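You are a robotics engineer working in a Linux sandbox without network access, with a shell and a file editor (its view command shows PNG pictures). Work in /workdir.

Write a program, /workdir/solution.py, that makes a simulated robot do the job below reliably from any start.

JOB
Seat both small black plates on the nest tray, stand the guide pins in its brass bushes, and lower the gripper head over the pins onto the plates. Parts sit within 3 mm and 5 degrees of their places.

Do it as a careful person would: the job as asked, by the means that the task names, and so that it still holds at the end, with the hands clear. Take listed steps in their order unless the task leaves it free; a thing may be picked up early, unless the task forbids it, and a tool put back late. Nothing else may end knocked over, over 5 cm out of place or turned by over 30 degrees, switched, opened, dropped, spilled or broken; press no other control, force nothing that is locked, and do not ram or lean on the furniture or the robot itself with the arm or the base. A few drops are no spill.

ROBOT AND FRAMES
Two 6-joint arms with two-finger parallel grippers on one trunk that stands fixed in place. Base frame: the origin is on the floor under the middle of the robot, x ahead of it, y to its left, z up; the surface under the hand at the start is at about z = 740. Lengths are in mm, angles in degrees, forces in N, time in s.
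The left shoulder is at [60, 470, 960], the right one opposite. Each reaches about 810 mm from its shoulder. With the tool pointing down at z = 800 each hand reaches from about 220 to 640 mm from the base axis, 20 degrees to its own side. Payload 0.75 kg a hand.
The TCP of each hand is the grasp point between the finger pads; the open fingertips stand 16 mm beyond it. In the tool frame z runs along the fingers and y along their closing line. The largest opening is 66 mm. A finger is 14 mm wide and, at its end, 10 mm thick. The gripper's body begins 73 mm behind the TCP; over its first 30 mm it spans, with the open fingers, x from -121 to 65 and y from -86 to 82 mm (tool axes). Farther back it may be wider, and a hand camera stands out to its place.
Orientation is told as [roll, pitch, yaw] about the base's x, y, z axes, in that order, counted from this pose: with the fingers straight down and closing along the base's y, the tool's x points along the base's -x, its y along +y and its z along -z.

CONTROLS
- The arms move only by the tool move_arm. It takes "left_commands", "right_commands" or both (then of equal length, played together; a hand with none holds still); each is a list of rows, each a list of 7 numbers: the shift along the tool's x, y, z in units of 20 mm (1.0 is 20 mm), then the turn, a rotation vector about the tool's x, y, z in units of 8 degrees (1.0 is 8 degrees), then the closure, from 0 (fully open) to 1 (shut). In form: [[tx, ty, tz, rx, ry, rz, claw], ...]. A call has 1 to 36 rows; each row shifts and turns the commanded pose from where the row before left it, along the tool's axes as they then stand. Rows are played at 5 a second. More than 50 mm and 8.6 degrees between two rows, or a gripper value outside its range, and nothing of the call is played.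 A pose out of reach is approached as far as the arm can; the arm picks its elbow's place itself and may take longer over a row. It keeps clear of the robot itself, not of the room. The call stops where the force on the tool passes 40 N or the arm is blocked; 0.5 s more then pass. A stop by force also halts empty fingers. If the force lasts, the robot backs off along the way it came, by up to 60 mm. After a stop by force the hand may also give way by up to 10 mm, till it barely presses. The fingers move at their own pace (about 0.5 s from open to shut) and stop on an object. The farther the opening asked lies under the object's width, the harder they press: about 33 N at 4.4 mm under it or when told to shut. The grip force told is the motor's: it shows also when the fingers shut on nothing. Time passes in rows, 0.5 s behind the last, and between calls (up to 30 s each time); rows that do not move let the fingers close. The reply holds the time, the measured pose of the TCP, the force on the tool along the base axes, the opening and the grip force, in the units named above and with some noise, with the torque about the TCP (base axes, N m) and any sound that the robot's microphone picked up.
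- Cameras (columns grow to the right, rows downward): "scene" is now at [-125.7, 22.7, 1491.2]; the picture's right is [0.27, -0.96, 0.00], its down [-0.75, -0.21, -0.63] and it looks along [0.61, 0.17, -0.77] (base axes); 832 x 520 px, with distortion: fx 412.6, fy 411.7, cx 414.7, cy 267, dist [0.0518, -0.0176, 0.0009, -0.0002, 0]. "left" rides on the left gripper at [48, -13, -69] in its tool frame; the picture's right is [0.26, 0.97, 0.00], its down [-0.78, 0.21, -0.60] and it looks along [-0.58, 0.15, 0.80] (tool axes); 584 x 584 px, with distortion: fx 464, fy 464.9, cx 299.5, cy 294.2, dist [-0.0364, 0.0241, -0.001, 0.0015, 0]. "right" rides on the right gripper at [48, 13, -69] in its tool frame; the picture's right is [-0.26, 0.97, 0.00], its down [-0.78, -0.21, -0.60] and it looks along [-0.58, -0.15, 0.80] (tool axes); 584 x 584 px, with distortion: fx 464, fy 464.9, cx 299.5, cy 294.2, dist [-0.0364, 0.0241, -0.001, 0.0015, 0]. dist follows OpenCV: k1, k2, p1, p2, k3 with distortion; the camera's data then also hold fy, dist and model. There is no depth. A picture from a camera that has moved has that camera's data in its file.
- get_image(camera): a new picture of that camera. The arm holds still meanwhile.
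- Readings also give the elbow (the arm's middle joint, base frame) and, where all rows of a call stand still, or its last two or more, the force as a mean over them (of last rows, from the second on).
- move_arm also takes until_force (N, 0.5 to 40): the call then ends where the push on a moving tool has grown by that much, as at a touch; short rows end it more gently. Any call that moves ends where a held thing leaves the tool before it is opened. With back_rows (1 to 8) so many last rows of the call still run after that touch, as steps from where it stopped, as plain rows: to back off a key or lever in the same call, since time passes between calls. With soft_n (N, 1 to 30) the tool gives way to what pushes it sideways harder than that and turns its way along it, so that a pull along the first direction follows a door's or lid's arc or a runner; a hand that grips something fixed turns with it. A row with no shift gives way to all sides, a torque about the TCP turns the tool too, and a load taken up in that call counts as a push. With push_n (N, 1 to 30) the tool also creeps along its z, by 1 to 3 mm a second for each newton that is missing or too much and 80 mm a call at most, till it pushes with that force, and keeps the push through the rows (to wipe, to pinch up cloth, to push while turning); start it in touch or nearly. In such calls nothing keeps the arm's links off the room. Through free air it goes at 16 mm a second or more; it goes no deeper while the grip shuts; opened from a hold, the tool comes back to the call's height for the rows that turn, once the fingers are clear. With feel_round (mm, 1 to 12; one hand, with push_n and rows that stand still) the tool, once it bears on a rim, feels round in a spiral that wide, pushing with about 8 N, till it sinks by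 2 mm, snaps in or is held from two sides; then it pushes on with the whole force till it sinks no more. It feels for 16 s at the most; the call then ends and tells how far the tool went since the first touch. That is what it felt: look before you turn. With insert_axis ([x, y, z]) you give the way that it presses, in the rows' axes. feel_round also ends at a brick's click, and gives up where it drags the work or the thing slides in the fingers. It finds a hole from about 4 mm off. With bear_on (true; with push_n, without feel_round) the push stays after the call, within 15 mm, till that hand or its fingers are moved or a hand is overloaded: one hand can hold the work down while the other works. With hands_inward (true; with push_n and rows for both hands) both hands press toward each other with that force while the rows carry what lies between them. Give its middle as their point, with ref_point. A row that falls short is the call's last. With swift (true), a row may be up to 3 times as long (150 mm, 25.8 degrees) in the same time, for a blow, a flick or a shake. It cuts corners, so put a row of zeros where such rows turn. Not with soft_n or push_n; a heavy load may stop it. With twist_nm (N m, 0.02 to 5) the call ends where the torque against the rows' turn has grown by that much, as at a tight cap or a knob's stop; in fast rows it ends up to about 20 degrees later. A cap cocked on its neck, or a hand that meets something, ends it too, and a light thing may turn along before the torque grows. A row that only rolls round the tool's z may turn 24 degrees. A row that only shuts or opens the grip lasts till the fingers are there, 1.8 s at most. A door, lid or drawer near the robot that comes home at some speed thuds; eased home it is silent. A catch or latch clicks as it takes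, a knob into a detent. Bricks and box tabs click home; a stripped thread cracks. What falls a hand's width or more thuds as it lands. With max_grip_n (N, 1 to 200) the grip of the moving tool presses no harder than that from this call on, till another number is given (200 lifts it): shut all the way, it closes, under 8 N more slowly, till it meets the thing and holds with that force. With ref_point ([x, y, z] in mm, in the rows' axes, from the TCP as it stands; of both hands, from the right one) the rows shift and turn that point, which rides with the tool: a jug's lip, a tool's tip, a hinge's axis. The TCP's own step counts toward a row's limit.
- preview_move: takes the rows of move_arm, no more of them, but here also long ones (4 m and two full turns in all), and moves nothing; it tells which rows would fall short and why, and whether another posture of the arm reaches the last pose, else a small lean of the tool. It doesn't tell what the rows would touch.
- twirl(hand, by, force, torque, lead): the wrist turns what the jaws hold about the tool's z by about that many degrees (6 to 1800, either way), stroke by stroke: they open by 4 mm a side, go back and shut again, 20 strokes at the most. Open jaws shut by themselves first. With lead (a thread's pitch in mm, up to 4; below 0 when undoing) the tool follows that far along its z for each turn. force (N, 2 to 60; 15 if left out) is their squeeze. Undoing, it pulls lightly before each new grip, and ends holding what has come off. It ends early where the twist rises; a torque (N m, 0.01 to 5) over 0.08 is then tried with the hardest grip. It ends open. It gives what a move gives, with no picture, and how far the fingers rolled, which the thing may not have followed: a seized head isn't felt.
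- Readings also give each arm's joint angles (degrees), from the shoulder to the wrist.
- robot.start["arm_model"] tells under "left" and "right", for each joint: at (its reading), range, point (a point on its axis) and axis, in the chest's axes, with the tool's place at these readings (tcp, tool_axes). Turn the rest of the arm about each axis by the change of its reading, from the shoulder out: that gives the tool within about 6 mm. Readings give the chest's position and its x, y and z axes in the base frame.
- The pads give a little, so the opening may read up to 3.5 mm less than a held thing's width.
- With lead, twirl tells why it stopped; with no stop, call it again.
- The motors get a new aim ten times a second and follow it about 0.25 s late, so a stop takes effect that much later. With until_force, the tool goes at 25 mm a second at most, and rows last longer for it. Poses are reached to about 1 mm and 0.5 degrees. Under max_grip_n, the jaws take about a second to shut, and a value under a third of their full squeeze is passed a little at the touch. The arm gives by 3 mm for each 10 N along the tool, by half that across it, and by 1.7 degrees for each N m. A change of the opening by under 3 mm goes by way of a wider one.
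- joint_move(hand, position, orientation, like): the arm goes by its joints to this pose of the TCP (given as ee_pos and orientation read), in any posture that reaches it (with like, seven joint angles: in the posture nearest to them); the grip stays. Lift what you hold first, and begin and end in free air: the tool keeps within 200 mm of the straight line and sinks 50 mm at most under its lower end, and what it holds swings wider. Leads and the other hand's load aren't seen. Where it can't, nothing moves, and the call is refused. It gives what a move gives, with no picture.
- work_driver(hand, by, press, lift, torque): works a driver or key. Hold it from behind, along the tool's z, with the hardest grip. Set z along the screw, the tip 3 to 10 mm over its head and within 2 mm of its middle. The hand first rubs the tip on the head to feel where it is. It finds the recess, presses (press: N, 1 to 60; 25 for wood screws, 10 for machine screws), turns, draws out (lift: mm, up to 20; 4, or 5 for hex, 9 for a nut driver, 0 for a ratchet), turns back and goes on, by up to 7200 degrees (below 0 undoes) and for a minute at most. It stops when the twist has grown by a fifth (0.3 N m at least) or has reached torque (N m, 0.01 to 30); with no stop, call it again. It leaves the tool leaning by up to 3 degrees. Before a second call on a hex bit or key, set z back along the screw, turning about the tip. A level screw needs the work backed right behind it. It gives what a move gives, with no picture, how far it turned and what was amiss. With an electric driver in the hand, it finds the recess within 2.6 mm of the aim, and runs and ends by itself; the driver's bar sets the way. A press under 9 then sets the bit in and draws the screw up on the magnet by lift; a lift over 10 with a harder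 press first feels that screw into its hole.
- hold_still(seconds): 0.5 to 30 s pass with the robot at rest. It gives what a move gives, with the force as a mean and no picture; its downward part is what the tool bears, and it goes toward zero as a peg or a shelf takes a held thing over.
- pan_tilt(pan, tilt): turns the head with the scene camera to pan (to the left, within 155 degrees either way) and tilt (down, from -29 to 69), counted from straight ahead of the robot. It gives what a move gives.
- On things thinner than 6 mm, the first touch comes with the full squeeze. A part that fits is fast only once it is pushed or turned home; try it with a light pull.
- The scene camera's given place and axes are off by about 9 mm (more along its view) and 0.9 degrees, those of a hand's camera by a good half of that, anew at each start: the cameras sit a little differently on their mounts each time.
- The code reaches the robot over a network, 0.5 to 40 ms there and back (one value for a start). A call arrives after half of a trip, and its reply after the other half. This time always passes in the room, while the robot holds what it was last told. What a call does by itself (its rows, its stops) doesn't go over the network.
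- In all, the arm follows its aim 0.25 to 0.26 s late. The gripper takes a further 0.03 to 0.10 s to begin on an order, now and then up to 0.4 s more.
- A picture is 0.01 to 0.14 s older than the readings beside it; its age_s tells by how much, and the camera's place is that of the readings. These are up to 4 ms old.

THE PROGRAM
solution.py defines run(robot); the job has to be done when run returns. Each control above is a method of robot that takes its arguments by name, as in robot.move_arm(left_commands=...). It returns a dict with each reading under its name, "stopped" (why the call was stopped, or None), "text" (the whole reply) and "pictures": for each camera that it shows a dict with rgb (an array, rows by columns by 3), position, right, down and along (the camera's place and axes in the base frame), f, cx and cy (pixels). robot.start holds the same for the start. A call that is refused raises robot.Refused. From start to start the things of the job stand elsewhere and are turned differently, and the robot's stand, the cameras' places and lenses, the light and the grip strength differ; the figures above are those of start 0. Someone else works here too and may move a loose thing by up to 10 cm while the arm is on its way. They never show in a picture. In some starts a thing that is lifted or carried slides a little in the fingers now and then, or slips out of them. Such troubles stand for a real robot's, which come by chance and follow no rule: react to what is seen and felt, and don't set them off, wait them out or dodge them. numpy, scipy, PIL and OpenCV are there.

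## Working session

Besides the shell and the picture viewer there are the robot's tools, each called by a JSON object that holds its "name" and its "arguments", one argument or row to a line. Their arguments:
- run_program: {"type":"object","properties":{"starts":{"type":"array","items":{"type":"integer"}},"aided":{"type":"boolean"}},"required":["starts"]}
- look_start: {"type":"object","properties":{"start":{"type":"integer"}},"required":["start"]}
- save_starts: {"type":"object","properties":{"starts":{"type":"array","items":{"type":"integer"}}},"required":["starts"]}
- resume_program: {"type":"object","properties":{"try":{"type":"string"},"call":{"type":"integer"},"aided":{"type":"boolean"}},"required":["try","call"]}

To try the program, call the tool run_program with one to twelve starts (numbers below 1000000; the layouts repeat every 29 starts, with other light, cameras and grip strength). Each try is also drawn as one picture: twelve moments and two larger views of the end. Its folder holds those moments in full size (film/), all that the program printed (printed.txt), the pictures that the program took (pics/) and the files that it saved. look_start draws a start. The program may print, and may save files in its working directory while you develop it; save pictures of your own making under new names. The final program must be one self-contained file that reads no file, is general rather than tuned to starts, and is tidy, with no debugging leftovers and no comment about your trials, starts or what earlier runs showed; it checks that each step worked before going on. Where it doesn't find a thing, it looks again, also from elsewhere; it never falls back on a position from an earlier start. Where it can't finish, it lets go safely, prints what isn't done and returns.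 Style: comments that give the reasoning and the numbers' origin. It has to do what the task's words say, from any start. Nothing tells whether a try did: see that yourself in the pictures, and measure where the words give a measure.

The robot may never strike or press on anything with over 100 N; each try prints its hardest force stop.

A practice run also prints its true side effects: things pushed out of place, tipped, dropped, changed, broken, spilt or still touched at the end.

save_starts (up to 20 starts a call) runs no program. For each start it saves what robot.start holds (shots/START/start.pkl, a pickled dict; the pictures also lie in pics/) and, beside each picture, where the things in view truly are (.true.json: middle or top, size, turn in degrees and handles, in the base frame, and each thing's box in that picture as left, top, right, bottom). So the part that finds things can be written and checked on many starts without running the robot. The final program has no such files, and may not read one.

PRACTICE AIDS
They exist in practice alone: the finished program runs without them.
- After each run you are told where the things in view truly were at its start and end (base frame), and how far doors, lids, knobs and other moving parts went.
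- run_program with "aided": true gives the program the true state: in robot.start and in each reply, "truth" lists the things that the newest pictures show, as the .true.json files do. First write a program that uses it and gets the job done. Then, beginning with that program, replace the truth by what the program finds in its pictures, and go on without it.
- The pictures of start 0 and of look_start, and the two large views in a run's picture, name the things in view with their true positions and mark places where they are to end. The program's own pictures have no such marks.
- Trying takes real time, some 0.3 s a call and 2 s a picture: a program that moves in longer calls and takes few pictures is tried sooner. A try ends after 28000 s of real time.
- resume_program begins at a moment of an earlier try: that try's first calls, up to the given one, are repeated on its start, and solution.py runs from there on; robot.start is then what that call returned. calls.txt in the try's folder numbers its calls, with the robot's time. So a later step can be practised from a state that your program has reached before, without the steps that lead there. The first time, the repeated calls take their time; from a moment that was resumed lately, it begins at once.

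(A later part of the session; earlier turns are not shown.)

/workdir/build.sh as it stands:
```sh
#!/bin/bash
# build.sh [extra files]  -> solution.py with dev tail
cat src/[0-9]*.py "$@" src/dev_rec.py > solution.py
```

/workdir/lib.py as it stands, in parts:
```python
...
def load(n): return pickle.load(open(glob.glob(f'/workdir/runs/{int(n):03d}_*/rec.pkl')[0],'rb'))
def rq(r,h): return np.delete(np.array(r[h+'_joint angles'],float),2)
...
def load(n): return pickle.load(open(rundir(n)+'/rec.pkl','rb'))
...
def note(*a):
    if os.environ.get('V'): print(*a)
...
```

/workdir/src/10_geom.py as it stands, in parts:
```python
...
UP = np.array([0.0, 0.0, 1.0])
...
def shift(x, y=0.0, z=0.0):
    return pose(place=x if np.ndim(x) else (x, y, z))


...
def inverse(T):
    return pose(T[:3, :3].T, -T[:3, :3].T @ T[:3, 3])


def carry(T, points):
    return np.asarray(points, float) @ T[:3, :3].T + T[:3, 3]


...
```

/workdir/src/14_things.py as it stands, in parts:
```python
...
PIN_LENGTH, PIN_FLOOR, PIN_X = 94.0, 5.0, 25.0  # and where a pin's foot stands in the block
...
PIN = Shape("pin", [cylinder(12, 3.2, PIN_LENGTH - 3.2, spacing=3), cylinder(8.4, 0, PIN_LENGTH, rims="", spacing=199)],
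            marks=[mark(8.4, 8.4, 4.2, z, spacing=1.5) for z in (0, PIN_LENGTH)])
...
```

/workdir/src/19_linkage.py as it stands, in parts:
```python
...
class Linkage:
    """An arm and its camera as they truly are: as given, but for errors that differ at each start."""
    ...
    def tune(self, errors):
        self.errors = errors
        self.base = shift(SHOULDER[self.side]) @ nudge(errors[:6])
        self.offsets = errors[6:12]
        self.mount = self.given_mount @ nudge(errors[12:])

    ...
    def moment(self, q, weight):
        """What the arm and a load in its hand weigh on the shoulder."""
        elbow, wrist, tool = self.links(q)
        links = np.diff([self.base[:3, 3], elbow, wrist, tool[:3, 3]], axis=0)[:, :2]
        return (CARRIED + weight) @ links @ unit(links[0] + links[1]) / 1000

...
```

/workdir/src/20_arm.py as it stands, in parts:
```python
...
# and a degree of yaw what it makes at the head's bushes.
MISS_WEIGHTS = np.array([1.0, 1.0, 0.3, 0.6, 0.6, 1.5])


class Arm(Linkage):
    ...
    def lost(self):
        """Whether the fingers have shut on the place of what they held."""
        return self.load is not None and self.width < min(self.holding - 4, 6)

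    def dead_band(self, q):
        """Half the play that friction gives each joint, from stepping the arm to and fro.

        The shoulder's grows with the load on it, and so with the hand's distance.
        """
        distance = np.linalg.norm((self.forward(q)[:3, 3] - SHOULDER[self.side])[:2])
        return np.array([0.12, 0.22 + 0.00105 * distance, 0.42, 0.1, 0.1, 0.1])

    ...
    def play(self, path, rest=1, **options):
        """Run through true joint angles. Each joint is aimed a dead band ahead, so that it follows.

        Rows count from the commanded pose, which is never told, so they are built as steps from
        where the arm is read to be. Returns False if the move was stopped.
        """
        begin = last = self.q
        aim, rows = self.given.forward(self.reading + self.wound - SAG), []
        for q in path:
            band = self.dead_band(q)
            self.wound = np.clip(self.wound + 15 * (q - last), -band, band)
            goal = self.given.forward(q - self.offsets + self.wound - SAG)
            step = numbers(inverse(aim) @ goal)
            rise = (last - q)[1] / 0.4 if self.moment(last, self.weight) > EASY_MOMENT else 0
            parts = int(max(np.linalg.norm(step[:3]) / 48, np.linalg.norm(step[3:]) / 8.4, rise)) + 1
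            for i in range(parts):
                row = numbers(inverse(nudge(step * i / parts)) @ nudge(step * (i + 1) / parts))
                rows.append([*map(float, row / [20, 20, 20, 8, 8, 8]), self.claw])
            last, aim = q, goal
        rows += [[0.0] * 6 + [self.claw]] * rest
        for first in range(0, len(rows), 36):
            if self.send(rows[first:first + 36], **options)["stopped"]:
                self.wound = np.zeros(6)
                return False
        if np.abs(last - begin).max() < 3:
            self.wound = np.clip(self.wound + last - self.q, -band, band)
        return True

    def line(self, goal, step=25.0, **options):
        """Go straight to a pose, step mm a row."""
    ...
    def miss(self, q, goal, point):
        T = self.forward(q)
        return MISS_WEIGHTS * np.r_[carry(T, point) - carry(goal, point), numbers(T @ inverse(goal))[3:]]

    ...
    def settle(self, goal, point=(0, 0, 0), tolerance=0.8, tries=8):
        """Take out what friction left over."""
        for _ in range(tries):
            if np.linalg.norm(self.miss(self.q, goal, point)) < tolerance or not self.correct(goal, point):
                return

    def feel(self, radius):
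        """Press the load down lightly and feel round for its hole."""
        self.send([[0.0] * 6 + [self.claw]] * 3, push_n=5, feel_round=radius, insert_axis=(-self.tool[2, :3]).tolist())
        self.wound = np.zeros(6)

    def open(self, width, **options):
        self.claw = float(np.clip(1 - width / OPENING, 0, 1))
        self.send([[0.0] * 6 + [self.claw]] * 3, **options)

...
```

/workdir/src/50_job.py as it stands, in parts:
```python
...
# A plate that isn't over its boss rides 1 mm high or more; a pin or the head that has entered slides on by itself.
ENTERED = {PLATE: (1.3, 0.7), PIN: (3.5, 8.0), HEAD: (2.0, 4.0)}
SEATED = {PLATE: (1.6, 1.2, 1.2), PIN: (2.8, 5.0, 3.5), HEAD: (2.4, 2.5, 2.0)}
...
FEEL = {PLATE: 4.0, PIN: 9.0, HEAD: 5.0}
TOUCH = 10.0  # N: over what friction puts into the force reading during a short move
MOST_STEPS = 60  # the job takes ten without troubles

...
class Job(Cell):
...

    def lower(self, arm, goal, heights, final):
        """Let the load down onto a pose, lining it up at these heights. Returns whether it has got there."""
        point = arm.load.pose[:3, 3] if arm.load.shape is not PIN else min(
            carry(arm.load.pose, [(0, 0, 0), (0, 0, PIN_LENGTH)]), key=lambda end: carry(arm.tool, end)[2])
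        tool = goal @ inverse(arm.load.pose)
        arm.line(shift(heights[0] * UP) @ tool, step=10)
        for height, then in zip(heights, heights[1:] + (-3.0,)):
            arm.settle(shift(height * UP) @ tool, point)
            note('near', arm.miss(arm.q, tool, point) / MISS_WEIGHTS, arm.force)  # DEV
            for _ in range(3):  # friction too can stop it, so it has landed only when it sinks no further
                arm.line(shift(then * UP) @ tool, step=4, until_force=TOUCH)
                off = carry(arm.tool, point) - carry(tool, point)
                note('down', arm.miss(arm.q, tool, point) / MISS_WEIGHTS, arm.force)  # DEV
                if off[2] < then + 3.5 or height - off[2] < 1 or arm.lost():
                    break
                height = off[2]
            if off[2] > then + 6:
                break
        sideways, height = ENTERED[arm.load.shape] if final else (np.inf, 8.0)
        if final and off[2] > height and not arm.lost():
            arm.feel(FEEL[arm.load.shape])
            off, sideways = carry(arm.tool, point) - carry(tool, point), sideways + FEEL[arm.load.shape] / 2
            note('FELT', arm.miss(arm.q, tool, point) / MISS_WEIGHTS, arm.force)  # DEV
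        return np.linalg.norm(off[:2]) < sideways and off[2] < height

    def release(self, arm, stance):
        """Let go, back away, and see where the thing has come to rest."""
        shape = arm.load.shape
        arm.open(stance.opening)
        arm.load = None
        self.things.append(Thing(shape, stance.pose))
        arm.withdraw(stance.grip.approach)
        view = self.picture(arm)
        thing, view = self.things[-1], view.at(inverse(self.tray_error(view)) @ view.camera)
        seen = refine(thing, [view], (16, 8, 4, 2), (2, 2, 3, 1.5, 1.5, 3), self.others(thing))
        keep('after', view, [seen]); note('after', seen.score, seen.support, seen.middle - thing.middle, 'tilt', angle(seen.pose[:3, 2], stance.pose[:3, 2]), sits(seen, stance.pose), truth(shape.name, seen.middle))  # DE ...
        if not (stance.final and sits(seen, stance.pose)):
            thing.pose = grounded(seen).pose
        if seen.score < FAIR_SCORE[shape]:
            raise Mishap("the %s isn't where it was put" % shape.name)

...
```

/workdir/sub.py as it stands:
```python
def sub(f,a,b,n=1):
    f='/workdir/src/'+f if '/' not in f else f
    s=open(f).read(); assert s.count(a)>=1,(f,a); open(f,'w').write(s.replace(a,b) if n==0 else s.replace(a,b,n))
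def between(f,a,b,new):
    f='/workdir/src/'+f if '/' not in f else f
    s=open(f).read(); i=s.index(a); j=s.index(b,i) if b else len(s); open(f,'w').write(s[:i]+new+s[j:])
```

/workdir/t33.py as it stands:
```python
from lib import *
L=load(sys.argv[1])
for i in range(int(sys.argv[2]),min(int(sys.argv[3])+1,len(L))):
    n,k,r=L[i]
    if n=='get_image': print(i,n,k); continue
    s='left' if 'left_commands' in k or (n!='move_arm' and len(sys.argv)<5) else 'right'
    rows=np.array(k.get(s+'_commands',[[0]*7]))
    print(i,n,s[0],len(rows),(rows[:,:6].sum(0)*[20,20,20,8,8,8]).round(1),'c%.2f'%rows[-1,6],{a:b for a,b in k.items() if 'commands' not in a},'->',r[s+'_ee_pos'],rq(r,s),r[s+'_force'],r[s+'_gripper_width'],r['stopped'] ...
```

```bash
cd /workdir && python t33.py 26.13 263 268 | cut -c1-200; cat > t49.py <<'E'
# moments at which the shoulder rose or stalled
from lib import *
for d in sorted(glob.glob('runs/02[3-9]_*')+glob.glob('runs/0[3-9]?_*')):
    if not os.path.exists(d+'/rec.pkl') or not os.path.exists(d+'/cal.pkl'): continue
    L=pickle.load(open(d+'/rec.pkl','rb')); tp,A=pickle.load(open(d+'/cal.pkl','rb')); last=L[0][2]
    arms={s:Linkage(s) for s in A}
    for s in A: arms[s].tune(A[s])
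    for i,(n,k,r) in enumerate(L):
        if 'left_ee_pos' not in r or n=='get_image': continue
        for s,a in arms.items():
            if s+'_commands' in k:
                w=last[s+'_gripper_width']; held=k[s+'_commands'][0][6]==1 and 30<w<60 and not 44.6<w<46.5
                q0,q1=rq(last,s)+a.offsets,rq(r,s)+a.offsets; m=a.moment(q0,.44 if held else 0)
                st=r['stopped'] and ('limit' in r['stopped'] or 'block' in r['stopped'])
                if st or (m>1.06 and q0[1]-q1[1]>1.5): print(d[5:],i,s,w,'m %.3f -> %.3f'%(m,a.moment(q1,.44 if held else 0)),q0.round(0),(q1-q0).round(1),len(k[s+'_commands']),'STALL' if st else '')
        last=r
E
python t49.py
```

```text
263 get_image {'camera': 'left'}
264 move_arm l 10 [  3.9   0.4 -44.    0.2  -4.6  -0. ] c1.00 {} -> [533.6, 191.3, 908.6] [ 30.6  61.2  18.6  -0.2 110.9   2.7] [-1.7, 0.3, -5.6] 39.8 
265 move_arm l 36 [ 67.5 -21.   46.  -13.4  -6.3 -80.7] c1.00 {} -> [458.4, 162.3, 863.4] [ 42.9  51.1  49.5 -13.1  98.8  94. ] [7.9, -5.9, -5.0] 39.8 
266 move_arm l 20 [ 20.1  39.5  17.2   2.5  -8.7 -39.5] c1.00 {} -> [409.4, 164.7, 848.8] [ 49.6  45.1  66.2 -20.   92.3 142.1] [6.2, -7.6, -6.0] 39.8 
267 move_arm l 4 [ 9.6  0.1 25.6 -1.8 -2.5  1. ] c1.00 {} -> [408.9, 169.4, 836.4] [ 49.4  46.7  66.1 -20.2  92.2 141.9] [-3.4, 4.8, -2.6] 39.8 
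268 hold_still l 1 [0 0 0 0 0 0] c0.00 {'seconds': 0.5} -> [409.4, 169.9, 835.9] [ 49.3  46.7  66.1 -20.2  92.2 141.9] [-5.1, 4.7, -2.1] 39.8 
023_start1 224 left 43.8 m 1.169 -> 1.154 [ 38.  47.  76. -57.  32.  81.] [ 0.  -4.   0.2  6.3  2.7 -7.3] 15 
023_start1 228 left 43.8 m 1.152 -> 1.145 [ 38.  42.  75. -48.  35.  71.] [ 0.1 -3.  -0.2 -0.1  0.5  0.2] 10 
023_start1 229 left 43.8 m 1.145 -> 0.941 [ 38.  39.  75. -49.  36.  71.] [   2.1   -6.2   -4.    75.3   69.  -213. ] 34 
023_start2 216 left 39.9 m 1.144 -> 1.135 [19. 48. 64. -0. 61.  1.] [ 0.  -2.7 -2.1  0.   6.1  0. ] 13 
023_start2 220 left 39.9 m 1.134 -> 0.846 [19. 45. 61. -0. 68.  1.] [ 19.  -24.2  32.6  -7.7   2.1 112.4] 36 
023_start3 237 left 43.7 m 1.154 -> 1.072 [  45.   60.   33.  -38.  112. -115.] [ -6.8 -11.3  16.8  32.4  -0.5  79.7] 36 
023_start3 238 left 43.8 m 1.072 -> 0.974 [ 38.  49.  50.  -6. 111. -36.] [ -6.  -10.3  15.7  28.1  -0.6  68.2] 18 
023_start5 206 left 44.3 m 1.171 -> 1.093 [  36.   65.   31.  -44.  110. -117.] [ -2.1 -11.3  17.7  22.3   0.   48.2] 36 
023_start5 207 left 44.3 m 1.093 -> 0.843 [ 34.  54.  49. -21. 110. -68.] [ -4.6 -23.9  36.8  44.9  -2.   95.2] 30 
024_start0 194 left 39.9 m 1.147 -> 1.141 [ 23.  49.  58.  -0.  72. -98.] [ 0.1 -2.2 -2.7  0.1  5.8 -0.1] 13 
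024_start0 198 left 39.9 m 1.140 -> 1.133 [ 23.  47.  55.  -0.  79. -98.] [ 0.1 -3.  -0.4 -0.1  0.3  0.2] 10 
024_start0 199 left 39.9 m 1.133 -> 0.913 [ 23.  44.  54.  -0.  79. -97.] [ 14.7 -20.1  31.8  -0.5 -10.  140.6] 36 
024_start12 230 left 39.8 m 1.168 -> 1.092 [ 14.  59.  35.  27. 104. 129.] [ 16.3 -11.   13.  -21.5   1.6 -66.7] 36 
024_start12 231 left 39.8 m 1.092 -> 0.928 [ 31.  48.  48.   5. 106.  62.] [ 23.7 -17.4  21.2 -30.9   1.3 -97.2] 29 
024_start6 266 left 39.8 m 1.146 -> 1.141 [ 31.  50.  59.  -0.  70. -81.] [ 0.1 -2.5 -2.6 -0.1  5.9  0.2] 13 
024_start6 270 left 39.8 m 1.140 -> 1.133 [ 31.  47.  56.  -0.  77. -81.] [ 0.  -3.2 -0.3  0.   0.   0. ] 10 
024_start6 271 left 39.8 m 1.133 -> 1.016 [ 31.  44.  56.  -0.  77. -81.] [ 14.4 -12.6  16.1  -0.2  -3.4 156.7] 36 
024_start8 303 left 43.9 m 1.176 -> 1.172 [ 24.  61.  31.  -6. 106.  13.] [ 1.9  0.   4.2 -1.8 -3.7  3.9] 36 STALL
024_start8 309 left 43.9 m 1.171 -> 1.111 [ 26.  61.  32.  -8. 107.  17.] [  6.8 -13.8  20.9  -6.8 -15.4  15.2] 36 
024_start8 310 left 43.9 m 1.111 -> 1.005 [ 33.  47.  53. -15.  91.  32.] [  7.1 -14.   21.6  -7.3 -15.5  16. ] 36 
025_start0 150 left 40.1 m 1.146 -> 1.142 [ 23.  49.  58.  -1.  72. -98.] [ 0.1 -2.  -3.3  0.2  6.3  0. ] 13 
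025_start0 154 left 40.1 m 1.140 -> 1.133 [ 23.  47.  54.  -0.  79. -98.] [ 0.1 -2.9 -0.4 -0.1  0.5 -0.1] 10 
025_start0 155 left 40.1 m 1.133 -> 0.915 [ 23.  44.  54.  -0.  80. -98.] [ 14.8 -20.5  31.8  -0.7 -10.7 141. ] 36 
026_start13 259 left 39.8 m 1.187 -> 1.186 [ 30.  60.  27.  -2. 106.   2.] [ 0.5  0.   1.1 -0.6 -0.6  3.2] 36 STALL
026_start13 265 left 39.8 m 1.187 -> 1.111 [ 31.  61.  19.  -2. 112.   4.] [ 12.3 -10.1  30.9 -12.9 -12.1  91.3] 36 
026_start13 266 left 39.8 m 1.111 -> 1.037 [ 43.  51.  49. -15. 100.  96.] [ 6.7 -6.  16.7 -6.9 -6.5 48.1] 20 
026_start14 240 left 43.7 m 1.100 -> 0.785 [  31.   53.   46.  -35.  112. -120.] [ -2.4 -29.6  47.2  55.5 -11.7 146.3] 36 
026_start15 286 left 39.6 m 1.108 -> 0.860 [ 24.  48.  48.  -2. 101.  12.] [ 16.7 -28.2  43.5   1.9 -31.3 108.2] 36 
026_start16 242 left 39.4 m 1.090 -> 1.070 [ 33.  49.  49.  -1. 106.   2.] [ 0.1 -6.2 -1.7 -0.3  0.7  0. ] 18 
026_start16 243 left 39.4 m 1.070 -> 0.981 [ 33.  43.  48.  -1. 107.   2.] [ 18.6 -12.8  29.9   0.6 -34.1 140. ] 27 
026_start17 273 left 43.9 m 1.111 -> 1.048 [ 27.  58.  34.   2. 126.  -6.] [  6.7 -13.   17.9   6.9 -12.8 -54.2] 36 
026_start7 307 left 39.7 m 1.108 -> 1.097 [ 41.  47.  67.   0.  67. -39.] [-0.1 -3.1 -1.8 -0.2  5.6  0.1] 13 
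026_start7 311 left 39.7 m 1.096 -> 0.982 [ 41.  43.  64.   0.  73. -39.] [ 19.  -14.9  10.2  -0.3   0.9   9.1] 25 
```

```bash
cd /workdir && cat sub.py && cat > /tmp/e.py <<'E'
from sub import *
between('50_job','    def lower(self','    def release(self','''    def lower(self, arm, goal, heights, final):
        """Let the load down onto a pose, lining it up at these heights. Returns whether it has got there."""
        shape, tool = arm.load.shape, goal @ inverse(arm.load.pose)
        ends = carry(arm.load.pose, [(0, 0, 0), (0, 0, PIN_LENGTH if shape is PIN else 0)])
        foot = min(ends, key=lambda end: carry(tool, end)[2])
        sideways, height = ENTERED[shape] if final else (np.inf, 8.0)
        arm.line(shift(heights[0] * UP) @ tool, step=10)
        for begin, end in [*zip(heights, heights[1:])] + [(heights[-1], -3.0)] * 3:
            arm.settle(shift(begin * UP) @ tool, foot)
            note('near', arm.miss(arm.q, tool, foot) / MISS_WEIGHTS, arm.force)  # DEV
            arm.sink(shift(end * UP) @ tool, foot)
            off = carry(arm.tool, foot) - carry(tool, foot)
            aside, enough = np.linalg.norm(off[:2]), end + 6 if end > 0 else height
            note('down', arm.miss(arm.q, tool, foot) / MISS_WEIGHTS, arm.force)  # DEV
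            if final and off[2] > enough and aside < sideways and not arm.lost():  # in line, yet on a rim
                arm.feel(FEEL[shape])
                off = carry(arm.tool, foot) - carry(tool, foot)
                aside = np.linalg.norm(off[:2]) - FEEL[shape] / 2
                note('FELT', arm.miss(arm.q, tool, foot) / MISS_WEIGHTS, arm.force)  # DEV
            if arm.lost() or off[2] > enough and (aside < sideways or end > 0):
                return False
            if end < 0 and aside < sideways:
                return True
        return False

''')
sub('20_arm','''    def feel(self, radius):''','''    def sink(self, goal, point):
        """Go down to a pose, or till something bears the load. Friction too can stop the hand, so it tries harder."""
        for force in (TOUCH, 1.5 * TOUCH, 2 * TOUCH):
            before = carry(self.tool, point)[2]
            self.line(goal, step=4, until_force=force)
            height = carry(self.tool, point)[2]
            note('  sink', self.miss(self.q, goal, point) / MISS_WEIGHTS, self.force)  # DEV
            if height < carry(goal, point)[2] + 3.5 or self.lost() or force > TOUCH and height > before - 1:
                return

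    def feel(self, radius):''')
sub('50_job','''TOUCH = 10.0  # N: over what friction puts into the force reading during a short move
''','')
sub('20_arm','''MISS_WEIGHTS = np.array([1.0, 1.0, 0.3, 0.6, 0.6, 1.5])
''','''MISS_WEIGHTS = np.array([1.0, 1.0, 0.3, 0.6, 0.6, 1.5])
TOUCH = 10.0  # N: over what friction mostly puts into the force reading during a short move
''')
sub('20_arm','''            band = self.dead_band(q)
            self.wound =''','''            band, shoulder = self.dead_band(q), (last + self.wound)[1]
            self.wound =''')
sub('20_arm','''rise = (last - q)[1] / 0.4 if''','''rise = (shoulder - (q + self.wound)[1]) / 0.4 if''')
sub('50_job','HEAD: (2.0, 4.0)}','HEAD: (1.5, 4.0)}')
E
python /tmp/e.py 2>&1 || PYTHONPATH=. python /tmp/e.py; ./build.sh; python -c "import solution"
```

```text
def sub(f,a,b,n=1):
    f='/workdir/src/'+f if '/' not in f else f
    s=open(f).read(); assert s.count(a)>=1,(f,a); open(f,'w').write(s.replace(a,b) if n==0 else s.replace(a,b,n))
def between(f,a,b,new):
    f='/workdir/src/'+f if '/' not in f else f
    s=open(f).read(); i=s.index(a); j=s.index(b,i) if b else len(s); open(f,'w').write(s[:i]+new+s[j:])
Traceback (most recent call last):
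  File "/tmp/e.py", line 2, in <module>
    between('50_job','    def lower(self','    def release(self','''    def lower(self, arm, goal, heights, final):
    ~~~~~~~^^^^^^^^^^^^^^^^^^^^^^^^^^^^^^^^^^^^^^^^^^^^^^^^^^^^^^^^^^^^^^^^^^^^^^^^^^^^^^^^^^^^^^^^^^^^^^^^^^^^^^^^
  File "/workdir/sub.py", line 6, in between
    s=open(f).read(); i=s.index(a); j=s.index(b,i) if b else len(s); open(f,'w').write(s[:i]+new+s[j:])
      ~~~~^^^
FileNotFoundError: [Errno 2] No such file or directory: '/workdir/src/50_job'Traceback (most recent call last):
  File "/tmp/e.py", line 2, in <module>
    between('50_job','    def lower(self','    def release(self','''    def lower(self, arm, goal, heights, final):
    ~~~~~~~^^^^^^^^^^^^^^^^^^^^^^^^^^^^^^^^^^^^^^^^^^^^^^^^^^^^^^^^^^^^^^^^^^^^^^^^^^^^^^^^^^^^^^^^^^^^^^^^^^^^^^^^
            """Let the load down onto a pose, lining it up at these heights. Returns whether it has got there."""
            ^^^^^^^^^^^^^^^^^^^^^^^^^^^^^^^^^^^^^^^^^^^^^^^^^^^^^^^^^^^^^^^^^^^^^^^^^^^^^^^^^^^^^^^^^^^^^^^^^^^^^
    ...<22 lines>...
    
    
    ''')
    ^^^^
  File "/workdir/sub.py", line 6, in between
    s=open(f).read(); i=s.index(a); j=s.index(b,i) if b else len(s); open(f,'w').write(s[:i]+new+s[j:])
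      ~~~~^^^
FileNotFoundError: [Errno 2] No such file or directory: '/workdir/src/50_job'
```

```bash
cd /workdir && sed -i "s#f='/workdir/src/'+f if '/' not in f else f#f='/workdir/src/'+f.replace('.py','')+'.py' if '/' not in f else f#" sub.py && PYTHONPATH=. python /tmp/e.py; ./build.sh; python -c "import solution"; grep -n "TOUCH" src/*.py | head
```

```text
src/20_arm.py:10:TOUCH = 10.0  # N: over what friction mostly puts into the force reading during a short move
src/20_arm.py:160:        for force in (TOUCH, 1.5 * TOUCH, 2 * TOUCH):
src/20_arm.py:165:            if height < carry(goal, point)[2] + 3.5 or self.lost() or force > TOUCH and height > before - 1:
src/50_job.py:121:        free = arm.line(tool, step=5, until_force=TOUCH)
src/50_job.py:123:            arm.correct(tool, (0, 0, 0), until_force=TOUCH)
src/50_job.py:250:        arm.line(shift(-(height + 4) * UP) @ arm.tool, step=4, until_force=TOUCH)
```

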